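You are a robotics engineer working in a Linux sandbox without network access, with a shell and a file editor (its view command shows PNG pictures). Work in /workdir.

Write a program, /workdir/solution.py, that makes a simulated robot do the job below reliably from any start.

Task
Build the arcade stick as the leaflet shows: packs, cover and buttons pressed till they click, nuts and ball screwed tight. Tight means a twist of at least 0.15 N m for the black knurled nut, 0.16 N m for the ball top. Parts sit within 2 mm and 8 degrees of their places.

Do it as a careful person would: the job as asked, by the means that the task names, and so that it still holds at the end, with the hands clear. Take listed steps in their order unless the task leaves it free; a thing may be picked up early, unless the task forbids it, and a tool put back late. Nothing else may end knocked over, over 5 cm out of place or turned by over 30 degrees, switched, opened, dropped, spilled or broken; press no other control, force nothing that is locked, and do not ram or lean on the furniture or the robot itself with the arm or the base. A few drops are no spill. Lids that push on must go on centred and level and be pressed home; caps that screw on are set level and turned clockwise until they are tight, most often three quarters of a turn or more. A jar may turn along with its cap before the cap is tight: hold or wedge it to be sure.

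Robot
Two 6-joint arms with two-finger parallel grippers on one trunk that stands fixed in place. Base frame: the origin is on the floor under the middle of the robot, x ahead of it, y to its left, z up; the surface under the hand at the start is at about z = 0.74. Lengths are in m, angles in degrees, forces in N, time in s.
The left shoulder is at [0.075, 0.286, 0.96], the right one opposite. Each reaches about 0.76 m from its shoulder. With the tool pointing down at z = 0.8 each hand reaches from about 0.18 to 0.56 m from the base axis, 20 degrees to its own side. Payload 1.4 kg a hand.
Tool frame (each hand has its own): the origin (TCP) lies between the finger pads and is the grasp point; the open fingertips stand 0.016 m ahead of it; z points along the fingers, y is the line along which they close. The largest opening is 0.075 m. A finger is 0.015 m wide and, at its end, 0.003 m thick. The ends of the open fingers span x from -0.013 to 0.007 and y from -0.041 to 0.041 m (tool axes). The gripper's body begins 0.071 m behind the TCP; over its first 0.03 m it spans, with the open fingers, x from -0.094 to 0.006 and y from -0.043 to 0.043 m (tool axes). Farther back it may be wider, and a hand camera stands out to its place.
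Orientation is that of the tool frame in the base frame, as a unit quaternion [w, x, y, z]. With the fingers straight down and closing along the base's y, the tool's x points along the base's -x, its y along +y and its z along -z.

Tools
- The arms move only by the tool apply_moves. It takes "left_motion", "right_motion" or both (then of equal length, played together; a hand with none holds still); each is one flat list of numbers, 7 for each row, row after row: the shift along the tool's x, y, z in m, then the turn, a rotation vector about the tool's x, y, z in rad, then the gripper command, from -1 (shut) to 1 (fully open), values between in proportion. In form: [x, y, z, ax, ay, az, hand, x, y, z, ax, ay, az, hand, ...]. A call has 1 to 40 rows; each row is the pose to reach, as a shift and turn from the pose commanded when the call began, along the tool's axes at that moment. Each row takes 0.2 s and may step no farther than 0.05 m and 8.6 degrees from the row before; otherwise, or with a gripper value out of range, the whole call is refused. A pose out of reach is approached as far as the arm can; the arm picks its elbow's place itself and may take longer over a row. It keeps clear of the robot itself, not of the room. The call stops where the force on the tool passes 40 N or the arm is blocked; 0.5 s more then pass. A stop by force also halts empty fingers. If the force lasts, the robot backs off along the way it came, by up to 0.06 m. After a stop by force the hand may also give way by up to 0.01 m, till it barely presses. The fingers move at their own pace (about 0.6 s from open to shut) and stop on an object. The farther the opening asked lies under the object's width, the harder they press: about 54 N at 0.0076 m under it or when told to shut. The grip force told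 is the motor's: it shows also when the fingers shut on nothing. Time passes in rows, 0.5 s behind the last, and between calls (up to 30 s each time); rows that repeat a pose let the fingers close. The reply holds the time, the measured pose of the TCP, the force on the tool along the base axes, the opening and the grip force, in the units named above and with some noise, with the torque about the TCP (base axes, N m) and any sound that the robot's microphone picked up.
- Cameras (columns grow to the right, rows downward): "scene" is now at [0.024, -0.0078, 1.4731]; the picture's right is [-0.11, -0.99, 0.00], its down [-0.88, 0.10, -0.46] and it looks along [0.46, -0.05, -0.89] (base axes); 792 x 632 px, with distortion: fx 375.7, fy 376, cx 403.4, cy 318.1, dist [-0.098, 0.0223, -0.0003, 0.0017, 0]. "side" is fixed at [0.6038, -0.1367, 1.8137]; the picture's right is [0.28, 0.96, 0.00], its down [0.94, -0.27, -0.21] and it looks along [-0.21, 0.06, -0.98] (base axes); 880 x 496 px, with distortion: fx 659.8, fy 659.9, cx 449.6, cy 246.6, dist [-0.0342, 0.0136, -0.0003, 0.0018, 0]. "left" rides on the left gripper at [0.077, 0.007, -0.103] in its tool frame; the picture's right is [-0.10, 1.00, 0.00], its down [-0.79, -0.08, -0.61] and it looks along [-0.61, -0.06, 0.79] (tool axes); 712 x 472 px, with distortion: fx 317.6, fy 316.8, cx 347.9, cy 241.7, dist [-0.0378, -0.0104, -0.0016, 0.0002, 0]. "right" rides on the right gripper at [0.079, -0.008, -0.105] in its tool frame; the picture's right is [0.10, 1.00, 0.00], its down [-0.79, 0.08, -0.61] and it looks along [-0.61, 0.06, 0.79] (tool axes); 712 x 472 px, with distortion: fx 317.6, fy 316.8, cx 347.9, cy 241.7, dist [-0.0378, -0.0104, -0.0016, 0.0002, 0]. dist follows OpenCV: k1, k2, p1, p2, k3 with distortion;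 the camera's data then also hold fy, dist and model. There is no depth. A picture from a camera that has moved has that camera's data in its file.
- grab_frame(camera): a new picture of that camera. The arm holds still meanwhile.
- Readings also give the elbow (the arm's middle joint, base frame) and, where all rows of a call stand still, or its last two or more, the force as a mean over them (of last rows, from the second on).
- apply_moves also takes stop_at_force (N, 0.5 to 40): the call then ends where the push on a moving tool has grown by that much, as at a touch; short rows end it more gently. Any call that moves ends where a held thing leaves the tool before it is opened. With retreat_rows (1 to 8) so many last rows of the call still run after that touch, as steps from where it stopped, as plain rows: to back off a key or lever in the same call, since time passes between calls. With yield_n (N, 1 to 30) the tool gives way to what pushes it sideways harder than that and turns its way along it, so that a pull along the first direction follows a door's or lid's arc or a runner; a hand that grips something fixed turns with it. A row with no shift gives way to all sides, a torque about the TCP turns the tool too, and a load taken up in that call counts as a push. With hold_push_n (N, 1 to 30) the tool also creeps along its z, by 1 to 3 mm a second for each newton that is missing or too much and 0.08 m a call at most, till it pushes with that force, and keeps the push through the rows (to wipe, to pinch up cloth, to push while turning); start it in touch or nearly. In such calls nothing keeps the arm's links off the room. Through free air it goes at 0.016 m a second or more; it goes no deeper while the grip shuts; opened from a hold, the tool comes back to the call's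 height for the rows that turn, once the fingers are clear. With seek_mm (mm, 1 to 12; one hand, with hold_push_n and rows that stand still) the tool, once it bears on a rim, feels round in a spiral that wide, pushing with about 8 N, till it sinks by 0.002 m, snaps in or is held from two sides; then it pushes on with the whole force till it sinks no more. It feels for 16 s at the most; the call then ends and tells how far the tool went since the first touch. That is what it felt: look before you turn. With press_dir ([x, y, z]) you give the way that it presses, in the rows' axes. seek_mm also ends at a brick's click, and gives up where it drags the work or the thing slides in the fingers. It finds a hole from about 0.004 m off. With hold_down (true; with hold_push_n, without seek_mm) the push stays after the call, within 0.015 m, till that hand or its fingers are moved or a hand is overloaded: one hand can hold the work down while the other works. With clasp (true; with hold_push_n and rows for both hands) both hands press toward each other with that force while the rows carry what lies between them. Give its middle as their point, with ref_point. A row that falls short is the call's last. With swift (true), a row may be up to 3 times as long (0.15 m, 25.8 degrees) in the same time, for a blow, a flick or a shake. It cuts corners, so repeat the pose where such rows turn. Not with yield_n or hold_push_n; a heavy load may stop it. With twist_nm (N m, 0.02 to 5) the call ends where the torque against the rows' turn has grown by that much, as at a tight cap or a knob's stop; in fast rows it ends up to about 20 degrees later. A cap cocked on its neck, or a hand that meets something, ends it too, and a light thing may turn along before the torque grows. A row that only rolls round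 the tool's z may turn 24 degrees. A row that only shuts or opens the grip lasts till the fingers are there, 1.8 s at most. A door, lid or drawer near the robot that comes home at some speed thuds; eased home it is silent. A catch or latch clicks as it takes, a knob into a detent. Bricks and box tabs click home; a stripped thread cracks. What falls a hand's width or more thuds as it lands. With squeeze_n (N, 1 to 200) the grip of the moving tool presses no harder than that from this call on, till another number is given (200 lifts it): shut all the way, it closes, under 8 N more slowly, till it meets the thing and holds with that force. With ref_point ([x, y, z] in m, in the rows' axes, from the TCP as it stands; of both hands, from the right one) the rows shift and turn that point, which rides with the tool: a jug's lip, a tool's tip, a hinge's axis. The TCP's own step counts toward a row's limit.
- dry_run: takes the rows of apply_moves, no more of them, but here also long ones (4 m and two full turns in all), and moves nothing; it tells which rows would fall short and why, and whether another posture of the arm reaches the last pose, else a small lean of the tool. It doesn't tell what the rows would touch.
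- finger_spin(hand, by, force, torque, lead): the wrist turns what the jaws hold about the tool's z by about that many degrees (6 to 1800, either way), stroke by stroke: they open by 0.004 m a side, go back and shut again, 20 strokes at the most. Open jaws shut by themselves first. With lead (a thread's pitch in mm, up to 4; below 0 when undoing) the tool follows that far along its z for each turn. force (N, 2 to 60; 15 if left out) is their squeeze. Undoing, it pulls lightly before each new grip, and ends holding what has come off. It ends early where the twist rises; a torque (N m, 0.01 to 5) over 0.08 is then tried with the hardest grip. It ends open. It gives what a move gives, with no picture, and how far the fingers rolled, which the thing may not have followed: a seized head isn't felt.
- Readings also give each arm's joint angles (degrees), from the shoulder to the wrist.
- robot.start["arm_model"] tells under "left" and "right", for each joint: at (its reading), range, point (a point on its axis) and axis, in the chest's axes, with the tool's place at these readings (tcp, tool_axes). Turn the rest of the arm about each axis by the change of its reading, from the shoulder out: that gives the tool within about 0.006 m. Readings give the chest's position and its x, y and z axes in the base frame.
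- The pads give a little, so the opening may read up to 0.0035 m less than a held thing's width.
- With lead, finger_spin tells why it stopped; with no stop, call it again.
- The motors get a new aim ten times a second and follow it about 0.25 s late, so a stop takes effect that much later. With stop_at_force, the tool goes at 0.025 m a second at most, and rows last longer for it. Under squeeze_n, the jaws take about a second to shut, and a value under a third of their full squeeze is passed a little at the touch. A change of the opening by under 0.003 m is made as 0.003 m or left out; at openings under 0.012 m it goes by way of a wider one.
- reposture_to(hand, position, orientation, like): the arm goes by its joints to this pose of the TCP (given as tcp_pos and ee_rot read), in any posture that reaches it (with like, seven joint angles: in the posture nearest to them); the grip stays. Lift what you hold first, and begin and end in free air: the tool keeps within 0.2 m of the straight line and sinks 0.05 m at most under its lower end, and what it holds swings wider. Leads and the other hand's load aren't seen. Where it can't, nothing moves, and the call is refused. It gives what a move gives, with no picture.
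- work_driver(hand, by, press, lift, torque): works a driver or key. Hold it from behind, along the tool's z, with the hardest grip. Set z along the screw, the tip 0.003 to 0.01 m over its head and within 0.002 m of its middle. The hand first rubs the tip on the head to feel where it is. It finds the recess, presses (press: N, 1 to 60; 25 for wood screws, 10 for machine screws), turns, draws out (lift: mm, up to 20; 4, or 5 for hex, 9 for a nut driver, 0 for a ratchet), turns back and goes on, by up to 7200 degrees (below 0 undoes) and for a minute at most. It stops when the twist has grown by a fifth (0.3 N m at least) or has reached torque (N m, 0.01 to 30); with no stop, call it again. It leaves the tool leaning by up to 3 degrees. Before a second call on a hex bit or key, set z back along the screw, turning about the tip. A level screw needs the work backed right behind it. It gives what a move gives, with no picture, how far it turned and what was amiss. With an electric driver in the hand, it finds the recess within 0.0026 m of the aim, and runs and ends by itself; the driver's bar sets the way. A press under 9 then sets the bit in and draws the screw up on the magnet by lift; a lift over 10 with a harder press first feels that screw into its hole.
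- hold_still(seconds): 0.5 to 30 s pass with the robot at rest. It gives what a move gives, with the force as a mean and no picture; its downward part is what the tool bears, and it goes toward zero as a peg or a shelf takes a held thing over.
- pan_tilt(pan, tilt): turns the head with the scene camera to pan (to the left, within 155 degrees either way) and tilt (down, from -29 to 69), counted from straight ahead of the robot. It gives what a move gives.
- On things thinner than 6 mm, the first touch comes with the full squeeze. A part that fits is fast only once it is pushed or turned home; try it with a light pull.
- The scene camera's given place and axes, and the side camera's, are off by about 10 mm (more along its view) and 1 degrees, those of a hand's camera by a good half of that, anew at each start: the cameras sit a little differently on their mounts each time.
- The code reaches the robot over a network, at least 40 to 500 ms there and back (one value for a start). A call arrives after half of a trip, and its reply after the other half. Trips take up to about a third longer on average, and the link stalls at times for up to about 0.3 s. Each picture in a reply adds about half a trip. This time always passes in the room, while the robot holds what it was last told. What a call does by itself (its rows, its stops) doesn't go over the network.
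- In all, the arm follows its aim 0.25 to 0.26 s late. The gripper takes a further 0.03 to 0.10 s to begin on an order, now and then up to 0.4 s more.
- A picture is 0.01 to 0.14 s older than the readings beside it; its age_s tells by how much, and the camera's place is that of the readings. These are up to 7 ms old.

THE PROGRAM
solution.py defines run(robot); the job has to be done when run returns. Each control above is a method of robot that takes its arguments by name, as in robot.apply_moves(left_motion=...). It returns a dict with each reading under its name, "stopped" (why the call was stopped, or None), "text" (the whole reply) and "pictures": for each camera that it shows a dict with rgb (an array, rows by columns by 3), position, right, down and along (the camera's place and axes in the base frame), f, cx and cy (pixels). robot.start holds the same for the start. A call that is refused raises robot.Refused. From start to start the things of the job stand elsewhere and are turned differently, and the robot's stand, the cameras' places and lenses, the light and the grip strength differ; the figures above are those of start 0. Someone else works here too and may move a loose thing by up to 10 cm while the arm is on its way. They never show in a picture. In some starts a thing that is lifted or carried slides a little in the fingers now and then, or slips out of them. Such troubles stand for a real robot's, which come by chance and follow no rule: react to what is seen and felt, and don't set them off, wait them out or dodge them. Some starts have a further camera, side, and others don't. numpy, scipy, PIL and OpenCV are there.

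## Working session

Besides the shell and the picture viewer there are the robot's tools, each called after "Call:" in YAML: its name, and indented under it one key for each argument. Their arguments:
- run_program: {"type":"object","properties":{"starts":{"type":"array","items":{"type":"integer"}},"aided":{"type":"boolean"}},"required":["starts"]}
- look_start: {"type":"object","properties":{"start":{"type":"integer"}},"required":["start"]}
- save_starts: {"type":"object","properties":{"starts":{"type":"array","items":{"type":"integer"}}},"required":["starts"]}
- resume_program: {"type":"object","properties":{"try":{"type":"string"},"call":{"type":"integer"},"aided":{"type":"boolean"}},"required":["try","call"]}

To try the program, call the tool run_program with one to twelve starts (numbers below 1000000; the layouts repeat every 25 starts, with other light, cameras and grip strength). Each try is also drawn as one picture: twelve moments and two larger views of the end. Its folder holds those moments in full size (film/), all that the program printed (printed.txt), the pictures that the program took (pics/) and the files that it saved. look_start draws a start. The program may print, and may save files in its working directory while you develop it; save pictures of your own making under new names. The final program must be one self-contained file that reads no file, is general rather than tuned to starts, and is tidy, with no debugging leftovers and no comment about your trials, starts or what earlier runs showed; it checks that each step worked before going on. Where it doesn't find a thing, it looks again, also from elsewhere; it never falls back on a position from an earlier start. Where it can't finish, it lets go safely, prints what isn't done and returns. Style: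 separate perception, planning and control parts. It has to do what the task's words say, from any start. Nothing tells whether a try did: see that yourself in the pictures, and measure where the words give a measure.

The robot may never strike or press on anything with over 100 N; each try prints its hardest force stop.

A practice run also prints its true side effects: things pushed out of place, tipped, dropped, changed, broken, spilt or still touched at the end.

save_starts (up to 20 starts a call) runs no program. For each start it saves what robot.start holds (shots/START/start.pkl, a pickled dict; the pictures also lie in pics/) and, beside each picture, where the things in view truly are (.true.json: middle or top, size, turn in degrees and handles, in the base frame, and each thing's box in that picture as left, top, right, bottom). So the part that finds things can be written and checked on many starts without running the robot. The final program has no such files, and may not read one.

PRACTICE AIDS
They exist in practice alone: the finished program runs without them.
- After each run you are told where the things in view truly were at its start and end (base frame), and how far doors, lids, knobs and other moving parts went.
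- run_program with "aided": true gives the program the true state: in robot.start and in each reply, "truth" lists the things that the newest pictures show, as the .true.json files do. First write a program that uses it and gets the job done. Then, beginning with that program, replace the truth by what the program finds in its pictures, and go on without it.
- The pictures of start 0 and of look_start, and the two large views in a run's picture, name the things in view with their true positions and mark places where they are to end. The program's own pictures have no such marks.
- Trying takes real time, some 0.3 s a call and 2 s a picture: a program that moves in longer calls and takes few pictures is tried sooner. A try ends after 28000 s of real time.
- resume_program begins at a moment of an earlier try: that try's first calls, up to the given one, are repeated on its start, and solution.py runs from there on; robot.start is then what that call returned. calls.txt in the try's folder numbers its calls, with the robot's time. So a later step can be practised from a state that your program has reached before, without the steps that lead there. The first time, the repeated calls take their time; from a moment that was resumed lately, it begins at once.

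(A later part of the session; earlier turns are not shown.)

```bash
cd /workdir; for s in 26 51 76 101 126 151; do echo "=== $s"; sed -n '/=====/,$p' runs/010_start$s/say.txt | grep -v "observe\|held \|gripped\|at grasp" | cut -c1-230; done
```

```text
=== 26
18 22s ===== battery pack
42 64s   hover [-1.1   0.02 -0.   -0.01  0.28 -0.1 ]
44 66s TRIAL pack swing 4.6s read [-0.    0.18 -2.27] cam [-0.05 -0.26 -2.  ] true z -1 tilt 0 [-2.7, 0.6, 2.3]
48 72s TRIAL pack shake 5.2s read [-0.46 -1.92 -2.27] cam [-0.13 -0.62 -1.61] true z -1 tilt 0 [-1.7, 0.4, 0.2]
53 80s TRIAL pack tilt 6.2s read [-0.07 -0.17 -3.88] cam [-0.13 -0.51 -3.02] true z -2 tilt 0 [2.8, 0.1, 1.5]
56 84s   hover [-0.01  0.02 -0.   -0.01 -0.15 -0.17]
58 86s TRIAL pack swing 4.7s read [-0.04 -1.35 -2.56] cam [-0.07 -0.6  -1.77] true z -1 tilt 0 [-1.0, 0.4, 1.9]
62 92s TRIAL pack shake 5.1s read [ 0.15 -0.71 -2.39] cam [-0.06 -0.53 -2.  ] true z -1 tilt 0 [2.2, 0.7, 2.9]
67 100s TRIAL pack tilt 6.0s read [-0.03 -0.43 -3.87] cam [-0.06 -0.53 -3.17] true z -3 tilt 0 [3.8, -0.2, 1.7]
70 104s   hover [-1.26 -1.05 -0.    0.03  0.19  0.07]
72 106s TRIAL pack swing 4.7s read [ 0.22 -0.54 -2.27] cam [-0.01 -0.67 -1.98] true z -1 tilt 1 [-1.7, 0.1, 2.9]
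76 112s TRIAL pack shake 5.1s read [ 0.39 -1.47 -2.48] cam [ 0.   -0.54 -2.24] true z -2 tilt 0 [1.9, -0.2, 2.4]
81 120s TRIAL pack tilt 6.0s read [ 0.45 -1.07 -3.75] cam [-0.06 -0.7  -3.15] true z -2 tilt 1 [3.7, -1.1, 1.4]
84 124s   hover [-0.26 -0.23 -0.   -0.14  0.17  0.04]
86 126s TRIAL pack swing 4.7s read [ 0.7  -0.58 -2.52] cam [-0.02 -0.48 -2.16] true z -2 tilt 1 [0.1, -0.6, 1.7]
90 132s TRIAL pack shake 5.1s read [-0.63 -2.55 -2.2 ] cam [-0.03 -0.55 -1.92] true z -1 tilt 0 [3.3, -0.7, 2.3]
95 139s TRIAL pack tilt 6.0s read [ 0.22 -0.91 -4.48] cam [-0.01 -0.55 -3.33] true z -3 tilt 1 [-4.9, 1.2, 3.2]
98 144s   hover [ 0.55  0.59 -0.    0.09 -0.16 -0.03]
100 145s TRIAL pack swing 4.7s read [ 0.08 -0.4  -2.28] cam [ 0.09 -0.38 -1.77] true z -1 tilt 1 [-1.2, 0.2, 2.0]
104 152s TRIAL pack shake 5.0s read [-0.   -0.68 -2.24] cam [ 0.02 -0.51 -1.83] true z -1 tilt 0 [0.6, 0.7, 1.1]
109 159s TRIAL pack tilt 6.1s read [-0.36 -0.83 -4.19] cam [-0.01 -0.55 -3.27] true z -3 tilt 0 [-4.4, 3.2, 3.2]
110 160s lowered [ 0.46 -0.38  5.86 -0.12 -0.26  0.19]
113 162s   truth [([0.463, 0.213, 0.806], -90.0, 1)]
116 168s press 7 [-0.66 -0.71  3.58 -0.24 -0.39 -0.01] [0.5, 0.1, 6.6]
117 169s press 12 [-2.13 -0.41  1.45 -0.33  0.02  0.03] [0.7, -1.0, 8.1]
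118 170s press 17 [-3.22 -0.7  -0.52 -0.4   0.27  0.07] [-0.1, -0.1, 14.4]
119 171s    >> apply_moves None heard: snap
119 171s press 22 [-1.71 -1.48 -4.08 -0.67 -0.13  0.02] [1.3, 0.4, 18.8]
120 172s released [-1.07 -0.4  -0.43 -0.15 -0.29 -0.01]
122 173s   truth [([0.463, 0.213, 0.799], -90.0, 0)]
=== 51
18 20s ===== encoder
30 42s TRIAL encoder circle 5.9s read [-0.36 -1.21 -1.5 ] cam [-0.01 -0.13 -1.32] true z -2 tilt 1 [-0.2, 0.5, 2.4]
34 49s TRIAL encoder shake2 5.1s read [ 0.77 -0.27 -2.48] cam [ 0.05  0.03 -1.87] true z -2 tilt 0 [-1.5, 0.2, 1.5]
39 56s TRIAL encoder tilt 6.3s read [-0.67 -1.57 -3.99] cam [-0.03 -0.25 -2.61] true z -3 tilt 1 [-4.3, 0.8, 2.7]
43 64s TRIAL encoder circle2 6.0s read [-0.55 -2.2  -2.68] cam [ 0.07 -0.22 -2.13] true z -2 tilt 1 [2.4, -1.1, 2.8]
47 71s TRIAL encoder circle 5.9s read [ 0.29 -0.37 -0.98] cam [ 0.02 -0.18 -0.73] true z -1 tilt 0 [2.7, -0.6, 1.4]
51 77s TRIAL encoder shake2 5.1s read [ 0.83 -0.14 -2.42] cam [ 0.1  -0.06 -1.88] true z -2 tilt 0 [2.3, -0.7, 2.2]
56 85s TRIAL encoder tilt 6.1s read [ 0.13 -0.75 -3.35] cam [ 0.1  -0.05 -2.45] true z -3 tilt 0 [3.0, -1.4, 2.9]
60 92s TRIAL encoder circle2 5.9s read [-0.07 -1.29 -1.36] cam [ 0.1 -0.  -1. ] true z -1 tilt 0 [0.1, -0.1, 1.7]
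64 99s TRIAL encoder circle 5.9s read [-0.36 -1.87 -2.46] cam [ 0.07 -0.16 -2.06] true z -2 tilt 0 [-3.1, 0.9, 0.8]
68 106s TRIAL encoder shake2 5.2s read [ 0.64  0.17 -1.8 ] cam [ 0.21 -0.09 -1.36] true z -1 tilt 1 [-0.2, 0.4, 2.2]
73 113s TRIAL encoder tilt 6.1s read [ 1.57  0.23 -3.39] cam [ 0.18 -0.11 -2.61] true z -3 tilt 1 [-0.4, -0.7, 3.6]
77 120s TRIAL encoder circle2 6.0s read [-0.19 -2.04 -1.54] cam [ 0.19 -0.27 -1.37] true z -1 tilt 1 [1.8, -0.7, 2.6]
81 128s TRIAL encoder circle 6.0s read [ 0.43 -0.9  -1.91] cam [ 0.24 -0.14 -1.59] true z -2 tilt 1 [3.0, -1.1, 3.0]
85 134s TRIAL encoder shake2 5.1s read [ 0.44 -0.46 -2.87] cam [ 0.28 -0.13 -2.19] true z -3 tilt 1 [0.3, 0.4, 3.4]
86 135s lowered [ 0.5   0.44  5.98  0.29 -0.03  0.08]
89 138s   truth [([0.463, 0.158, 0.807], -90.0, 2)]
92 144s press 7 [ 3.17 -0.87  3.4  -0.3  -0.93  0.08] [0.3, 0.0, 6.1]
93 145s press 12 [ 3.01 -2.13  2.   -0.37 -0.9  -0.02] [1.0, 0.0, 9.3]
94 146s press 17 [ 3.48 -0.66  0.92 -0.42 -0.81  0.09] [1.9, -1.9, 14.6]
95 147s press 22 [ 3.4  -0.65 -0.84 -0.32 -0.57  0.09] [-1.3, 1.7, 19.6]
96 148s press 27 [ 2.82 -1.91 -2.22 -0.4  -0.37  0.01] [0.8, 0.3, 23.6]
97 149s press 31 [ 0.68 -2.   -3.99 -0.33 -0.06 -0.12] [2.3, 0.2, 26.9]
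98 150s released [ 3.88 -1.05  3.04  0.27 -0.97 -0.07]
100 151s   truth [([0.465, 0.158, 0.803], -90.0, 13)]
=== 76
18 28s ===== encoder
31 62s   seek ['left_ft_torque: [-0.02, 0.1, 0.02]'] [-1.5, 0.2, 2.0]
32 62s TRIAL encoder seek 15.4s read [-0.66 -1.69 -8.11] cam [ 0.02 -0.2  -8.26] true z -8 tilt 1 [-1.5, 0.2, 2.0]
33 64s   after seek [ 0.22  0.09 -8.06  0.11 -0.61  0.06] [-0.5, 0.1, 1.5]
34 65s    >> apply_moves None heard: pop
40 75s TRIAL encoder tilt 7.4s read [-1.13 -1.   -3.36] cam [ 0.16 -0.07 -2.6 ] true z -3 tilt 1 [-2.8, 1.6, 1.6]
44 84s TRIAL encoder shake 6.0s read [ 0.14 -2.13 -1.4 ] cam [ 0.03 -0.2  -1.38] true z -1 tilt 0 [2.4, -1.4, 1.3]
49 99s   seek ['left_ft_torque: [-0.04, 0.02, -0.02]'] [0.3, -0.2, 3.0]
50 99s TRIAL encoder seek 13.0s read [ 0.58  0.17 -8.79] cam [ 0.08 -0.12 -8.07] true z -8 tilt 1 [0.3, -0.2, 3.0]
51 101s   after seek [ 0.2  -0.11 -7.98  0.63 -0.76  0.02] [-0.2, 1.2, 2.2]
52 102s    >> apply_moves None heard: pop
58 113s TRIAL encoder tilt 7.6s read [ 0.35 -1.48 -3.2 ] cam [ 0.14 -0.12 -2.77] true z -3 tilt 1 [0.6, -0.8, 4.8]
62 121s TRIAL encoder shake 6.0s read [ 0.97 -0.91 -2.  ] cam [ 0.15 -0.1  -1.57] true z -2 tilt 1 [1.9, -0.7, 1.4]
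67 146s    >> apply_moves None the left tool went since the first touch: [-0.0003, 0.0008, -0.0041]
67 146s   seek ['left_ft_torque: [-0.03, 0.11, 0.04]'] [-3.8, 1.7, 9.1]
68 146s TRIAL encoder seek 23.4s read [ 2.93  1.67 -6.92] cam [ 0.62 -0.1  -4.39] true z -5 tilt 3 [-3.8, 1.7, 9.1]
69 148s   after seek [ 0.57 -0.08 -4.61  1.16  2.61  0.41] [-4.1, 0.8, 9.2]
76 160s TRIAL encoder tilt 7.4s read [-0.52 -0.71 -3.96] cam [ 0.25  0.11 -2.76] true z -3 tilt 1 [-3.7, 0.4, 2.8]
80 168s TRIAL encoder shake 6.0s read [ 0.28 -1.1  -1.54] cam [ 0.22  0.07 -0.71] true z -1 tilt 1 [1.3, -0.5, 1.7]
85 184s   seek ['left_ft_torque: [-0.05, 0.04, 0.0]'] [0.9, -0.3, 2.1]
86 184s TRIAL encoder seek 13.0s read [ 0.78 -0.37 -7.22] cam [ 0.15  0.03 -8.03] true z -8 tilt 0 [0.9, -0.3, 2.1]
87 186s   after seek [ 0.46 -0.51 -8.14  0.2  -0.86  0.09] [-0.6, 0.8, 2.7]
88 187s    >> apply_moves None heard: pop
94 197s TRIAL encoder tilt 7.6s read [-0.5  -0.75 -3.04] cam [ 0.22  0.23 -2.44] true z -3 tilt 1 [-3.5, 1.1, 3.3]
98 206s TRIAL encoder shake 6.2s read [ 0.03 -0.75 -2.71] cam [ 0.2   0.11 -2.04] true z -2 tilt 0 [-0.6, 0.4, 3.0]
103 223s   seek ['left_ft_torque: [-0.05, 0.09, 0.03]'] [0.3, 0.0, 1.7]
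104 223s TRIAL encoder seek 15.3s read [-0.3  -0.17 -8.68] cam [ 0.14  0.01 -7.94] true z -8 tilt 1 [0.3, 0.0, 1.7]
105 225s   after seek [ 0.45 -0.19 -7.96  0.88 -1.06 -0.12] [-0.3, 1.2, 1.6]
106 227s    >> apply_moves None heard: pop
112 237s TRIAL encoder tilt 7.6s read [ 0.06 -0.6  -2.46] cam [ 0.33  0.14 -2.14] true z -3 tilt 1 [3.6, -0.7, 2.0]
113 239s lowered [ 0.55  0.12  6.21  0.04 -0.18  0.11]
116 242s   truth [([0.463, 0.158, 0.807], -90.0, 1)]
119 250s press 7 [-0.81  0.33  3.89 -0.38 -0.3   0.25] [-1.2, -0.1, 5.0]
120 251s press 12 [-3.18 -0.74  0.97 -0.38  0.1   0.06] [-1.7, 0.5, 9.6]
121 253s press 17 [-2.81  0.53 -0.32 -0.53  0.16  0.24] [2.5, -1.7, 16.9]
122 254s press 22 [-3.3  -0.05 -1.59 -0.53  0.34  0.19] [-2.0, 0.6, 19.0]
123 255s press 27 [-3.98 -0.45 -2.77 -0.56  0.49  0.23] [0.1, -0.1, 22.9]
124 257s press 31 [-5.74  0.23 -4.95 -0.26  1.15  0.23] [-0.2, 0.2, 26.6]
125 258s released [-2.81 -0.2   2.96  0.02  0.35  0.12]
127 260s   truth [([0.462, 0.158, 0.803], -90.0, 15)]
=== 101
18 21s ===== battery pack
42 65s TRIAL pack circle2 6.0s read [-0.4  -0.6  -2.15] cam [ 0.03  0.58 -1.84] true z -2 tilt 2 [-1.3, 0.7, 1.9]
47 81s   seek ['left_ft_torque: [0.08, 0.14, 0.0]'] [-0.1, -0.5, 2.8]
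48 81s TRIAL pack seek 14.1s read [ 0.23  1.28 -8.24] cam [-0.1   0.59 -7.38] true z -8 tilt 2 [-0.1, -0.5, 2.8]
49 82s   after seek [ 0.22  0.5  -7.41  0.17 -0.7  -0.4 ] [-0.7, 0.4, 1.0]
50 83s    >> apply_moves None heard: pop
55 91s TRIAL pack circle 5.9s read [ 0.34 -0.58 -2.38] cam [ 0.01  0.62 -1.99] true z -2 tilt 1 [1.6, 0.8, 1.9]
59 97s TRIAL pack shake2 5.2s read [ 0.66  0.91 -3.14] cam [-0.07  0.87 -2.14] true z -3 tilt 2 [1.7, -0.4, 2.9]
63 105s TRIAL pack circle2 5.9s read [-0.14 -1.46 -2.61] cam [ 0.09  0.41 -1.78] true z -2 tilt 1 [0.9, 0.0, 2.6]
68 128s    >> apply_moves None the left tool went since the first touch: [0.0009, -0.0003, -0.0008]
68 128s   seek ['left_ft_torque: [0.21, -0.03, -0.01]'] [-1.8, 0.1, 8.8]
69 128s TRIAL pack seek 21.8s read [ 4.9  -1.74 -2.11] cam [ 4.82 -0.66 -0.15] true z -1 tilt 2 [-1.8, 0.1, 8.8]
70 129s   after seek [ 5.24 -1.13 -0.14  0.48 -2.33  0.42] [-0.7, -0.3, 8.3]
76 138s TRIAL pack circle 6.0s read [-0.04 -0.31 -0.92] cam [-0.02  0.22 -0.96] true z -1 tilt 0 [0.9, 0.1, 2.6]
80 144s TRIAL pack shake2 5.2s read [ 0.53  0.32 -2.04] cam [ 0.09  0.12 -1.6 ] true z -2 tilt 1 [1.5, 0.3, 2.9]
84 152s TRIAL pack circle2 6.0s read [ 0.34 -2.29 -2.51] cam [ 0.13 -0.26 -1.68] true z -3 tilt 1 [2.6, -0.2, 3.5]
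89 164s   seek ['left_ft_torque: [-0.05, 0.09, 0.01]'] [0.7, 0.3, 2.4]
90 164s TRIAL pack seek 11.1s read [ 0.04  0.28 -8.01] cam [-0.13  0.01 -7.22] true z -8 tilt 1 [0.7, 0.3, 2.4]
91 165s   after seek [ 0.19 -0.08 -7.13  0.04 -1.16 -0.09] [-0.9, 0.2, 1.6]
92 167s    >> apply_moves None heard: pop
97 174s TRIAL pack circle 6.0s read [-0.55 -2.09 -2.23] cam [ 0.07 -0.4  -1.54] true z -3 tilt 1 [2.8, -1.3, 3.5]
101 181s TRIAL pack shake2 5.2s read [ 0.68 -0.8  -1.95] cam [-0.   -0.42 -1.32] true z -2 tilt 1 [2.2, -0.8, 2.8]
105 188s TRIAL pack circle2 6.0s read [ 3.28 -3.12  0.16] cam [ 4.03 -1.39  0.77] true z 0 tilt 1 [2.5, 0.4, 1.8]
110 204s   seek ['left_ft_torque: [0.02, 0.04, 0.02]'] [-1.2, -0.2, 1.7]
111 204s TRIAL pack seek 13.7s read [ 0.19  0.48 -7.12] cam [-0.05 -0.2  -7.1 ] true z -8 tilt 1 [-1.2, -0.2, 1.7]
112 204s   after seek [ 0.17 -0.29 -7.1   0.39 -0.2  -0.23] [-1.4, 0.5, 1.3]
113 206s    >> apply_moves None heard: pop
118 214s TRIAL pack circle 6.0s read [-0.25 -1.55 -1.69] cam [-0.06 -0.22 -1.1 ] true z -2 tilt 1 [1.4, -0.8, 2.2]
122 220s TRIAL pack shake2 5.2s read [ 0.41  1.49 -2.13] cam [-0.14  0.46 -1.75] true z -2 tilt 0 [-1.0, 0.0, 4.0]
123 221s lowered [-0.49 -1.57  6.51 -0.42 -0.12 -0.2 ]
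126 224s   truth [([0.463, 0.213, 0.806], -90.0, 1)]
129 230s press 7 [ 2.21 -0.2   3.4   0.08 -0.91 -0.17] [-1.6, 0.2, 7.5]
130 231s press 12 [ 1.38  0.18  1.05  0.2  -0.79 -0.18] [0.0, -0.2, 9.8]
131 232s press 17 [ 1.41  1.63  0.31  0.29 -0.56  0.05] [-0.7, -0.6, 13.7]
132 233s press 22 [ 1.19  1.07 -1.37  0.34 -0.45  0.04] [1.7, -0.3, 19.0]
133 234s press 27 [-0.25  2.82 -3.47  0.39 -0.08  0.15] [-0.6, -0.5, 23.5]
134 235s press 31 [-2.83  0.93 -8.28  0.56  0.74 -0.15] [2.1, -0.6, 24.4]
135 236s released [ 3.02  1.16  2.62 -0.72 -0.68  0.18]
137 237s   truth [([0.465, 0.213, 0.803], -90.0, 15)]
=== 126
18 28s ===== bay cover
30 52s TRIAL cover shake 6.0s read [ 0.62 -2.5  -4.74] cam [ 1.44 -1.78 -4.72] true z -4 tilt 1 [-0.3, -0.1, -0.3]
34 61s TRIAL cover circle 6.8s read [ 2.56  0.72 -4.09] cam [ 1.7   1.52 -4.6 ] true z -4 tilt 0 [1.3, -0.9, 0.2]
37 67s   hover [ 0.71  0.25 -0.    0.06 -0.23  0.05]
39 69s TRIAL cover swing 5.9s read [-1.36  0.42 -4.6 ] cam [-2.19  0.25 -3.99] true z -3 tilt 1 [-1.0, 0.6, 0.8]
43 77s TRIAL cover shake 6.1s read [ 2.15 -0.53 -2.97] cam [ 2.82 -0.24 -2.59] true z -2 tilt 1 [0.2, -0.3, 0.7]
47 86s TRIAL cover circle 6.8s read [ 1.53  0.03 -4.38] cam [ 1.45  0.5  -4.15] true z -3 tilt 0 [0.4, -0.1, -0.2]
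50 92s   hover [-0.18  0.43 -0.    0.01 -0.09  0.  ]
52 94s TRIAL cover swing 5.9s read [-1.87  0.33 -4.33] cam [-2.04  0.29 -3.71] true z -3 tilt 1 [-0.3, 0.3, 0.0]
56 103s TRIAL cover shake 6.0s read [ 0.84 -0.49 -3.92] cam [ 0.82  0.45 -3.58] true z -3 tilt 0 [-0.2, 0.1, -0.6]
60 112s TRIAL cover circle 6.7s read [ 1.36  0.09 -3.58] cam [ 1.43  0.35 -3.48] true z -2 tilt 0 [-0.3, 0.8, -1.1]
63 118s   hover [-0.82  0.32 -0.   -0.01  0.05 -0.13]
65 120s TRIAL cover swing 6.0s read [-2.23  0.5  -5.07] cam [-2.73 -0.02 -4.52] true z -3 tilt 1 [-2.2, -0.7, 0.8]
69 128s TRIAL cover shake 6.0s read [ 1.32 -0.61 -3.74] cam [ 1.95  0.09 -3.29] true z -2 tilt 0 [0.9, 0.7, 0.1]
73 137s TRIAL cover circle 6.8s read [ 0.07 -0.49 -4.98] cam [-0.13  0.   -4.87] true z -4 tilt 0 [1.2, 0.1, -0.2]
76 143s   hover [ 0.07  0.8  -0.   -0.   -0.14  0.09]
78 145s TRIAL cover swing 5.8s read [-1.45  0.78 -4.85] cam [-2.28  0.08 -4.41] true z -3 tilt 1 [-1.2, 0.5, 0.3]
82 153s TRIAL cover shake 5.9s read [ 0.5   0.03 -3.85] cam [ 0.32  0.82 -3.64] true z -3 tilt 0 [0.8, 0.4, 0.7]
83 155s lowered [ 0.32  0.13 -0.2  -0.24 -0.33 -0.08]
86 158s   truth [([0.463, 0.187, 0.806], 90.0, 0)]
89 167s press 7 [-1.24  2.75 -1.04  0.34 -0.07  0.11] [-1.2, 0.1, 4.1]
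90 168s press 12 [-1.74  1.9  -2.53  0.42 -0.02 -0.05] [-0.1, 0.8, 9.3]
91 169s press 17 [-1.66  1.81 -3.84  0.52 -0.04 -0.11] [2.2, -0.3, 14.9]
92 171s press 22 [-2.15  2.68 -4.91  0.6   0.05 -0.03] [0.6, -0.3, 20.3]
93 172s    >> apply_moves None heard: snap
93 172s press 27 [-4.38  2.68 -7.31  0.79  0.48 -0.14] [0.8, 1.1, 24.2]
94 174s released [-0.94  0.82 -1.04 -0.12 -0.24 -0.08]
96 175s   truth [([0.463, 0.187, 0.805], 90.0, 0)]
=== 151
18 22s ===== bay cover
30 44s TRIAL cover circle2 6.1s read [-0.46 -1.09 -3.27] cam [-0.28  0.38 -3.28] true z -6 tilt 1 [1.5, -0.7, 0.2]
34 51s TRIAL cover shake2 5.3s read [ 0.74 -1.07 -4.84] cam [ 0.47 -0.4  -4.92] true z -5 tilt 0 [2.3, -1.1, 1.0]
39 75s    >> apply_moves None the left tool went since the first touch: [-0.0001, -0.0001, -0.0005]
39 75s   seek ['left_ft_torque: [-0.11, 0.28, -0.01]'] [-0.7, -0.4, 7.9]
40 75s TRIAL cover seek 22.3s read [  0.81   1.07 -11.54] cam [ 0.05  1.32 -8.9 ] true z -8 tilt 1 [-0.7, -0.4, 7.9]
41 76s   after seek [ 0.27  0.46 -8.91  1.02 -1.53  0.07] [-1.1, 0.6, 8.9]
47 84s TRIAL cover shake 5.2s read [ 2.11 -1.39 -5.88] cam [ 2.44 -0.56 -5.91] true z -6 tilt 0 [3.4, -1.2, 4.1]
51 92s TRIAL cover circle2 6.1s read [ 2.04 -3.13 -6.19] cam [ 2.08 -2.88 -5.88] true z -6 tilt 0 [4.2, -1.9, 2.6]
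55 99s TRIAL cover shake2 5.2s read [ 0.11 -0.3  -6.85] cam [-0.19  0.47 -6.92] true z -7 tilt 0 [3.6, -2.0, 1.4]
60 123s    >> apply_moves None the left tool went since the first touch: [0.0, -0.0003, 0.0001]
60 123s   seek ['left_ft_torque: [-0.05, 0.22, 0.09]'] [0.3, -1.0, 9.3]
61 123s TRIAL cover seek 22.2s read [  0.77  -0.77 -10.44] cam [ 0.17  0.88 -8.24] true z -8 tilt 1 [0.3, -1.0, 9.3]
62 124s   after seek [-0.08  0.3  -8.33  2.37 -0.45 -0.2 ] [0.6, -1.4, 9.6]
68 132s TRIAL cover shake 5.3s read [-0.06 -1.15 -4.76] cam [ 0.27  0.32 -5.1 ] true z -5 tilt 0 [1.2, -0.7, -0.4]
72 140s TRIAL cover circle2 6.1s read [ 0.82 -2.45 -6.12] cam [ 0.78 -1.84 -6.05] true z -6 tilt 0 [2.3, -1.3, 0.6]
76 147s TRIAL cover shake2 5.2s read [ 1.92 -2.87 -5.5 ] cam [ 2.26 -3.22 -5.83] true z -5 tilt 0 [0.4, 0.3, -0.8]
81 171s    >> apply_moves None the left tool went since the first touch: [-0.0009, 0.0003, 0.0001]
81 171s   seek ['left_ft_torque: [-0.22, 0.24, 0.17]'] [2.9, 0.9, 9.1]
82 171s TRIAL cover seek 22.2s read [ 1.97 -4.24 -7.76] cam [ 2.36 -0.04 -5.47] true z -5 tilt 2 [2.9, 0.9, 9.1]
83 172s   after seek [ 2.67 -0.96 -5.62  2.63 -2.15  0.68] [1.4, 1.3, 8.7]
89 180s TRIAL cover shake 5.4s read [-1.2  -0.47 -6.47] cam [-0.11  0.86 -6.75] true z -6 tilt 0 [-3.5, 2.1, -0.8]
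93 188s TRIAL cover circle2 6.1s read [ 1.2  -2.41 -4.07] cam [ 1.64 -1.64 -4.18] true z -4 tilt 0 [2.3, 0.4, -1.1]
94 189s lowered [ 0.67  2.17  0.09  0.03 -0.19  0.14]
97 192s   truth [([0.464, 0.187, 0.806], -90.0, 0)]
100 198s press 7 [ 0.21 -0.04 -1.07 -0.43 -0.05  0.09] [-2.3, 2.5, 6.5]
101 199s press 12 [ 0.21 -1.01 -2.48 -0.61 -0.07  0.11] [-0.1, 0.1, 10.6]
102 200s press 17 [-0.56 -2.58 -3.58 -0.7  -0.02  0.06] [0.3, 1.3, 14.6]
103 201s press 22 [-0.38 -2.08 -5.26 -0.83  0.02  0.14] [1.4, -0.3, 19.8]
104 202s    >> apply_moves None heard: snap
104 202s press 27 [-2.15 -1.61 -7.31 -0.79  0.35  0.16] [0.5, 0.4, 25.9]
105 203s released [ 0.66  0.46 -1.12 -0.25 -0.35  0.27]
107 205s   truth [([0.463, 0.187, 0.805], -90.0, 0)]
```

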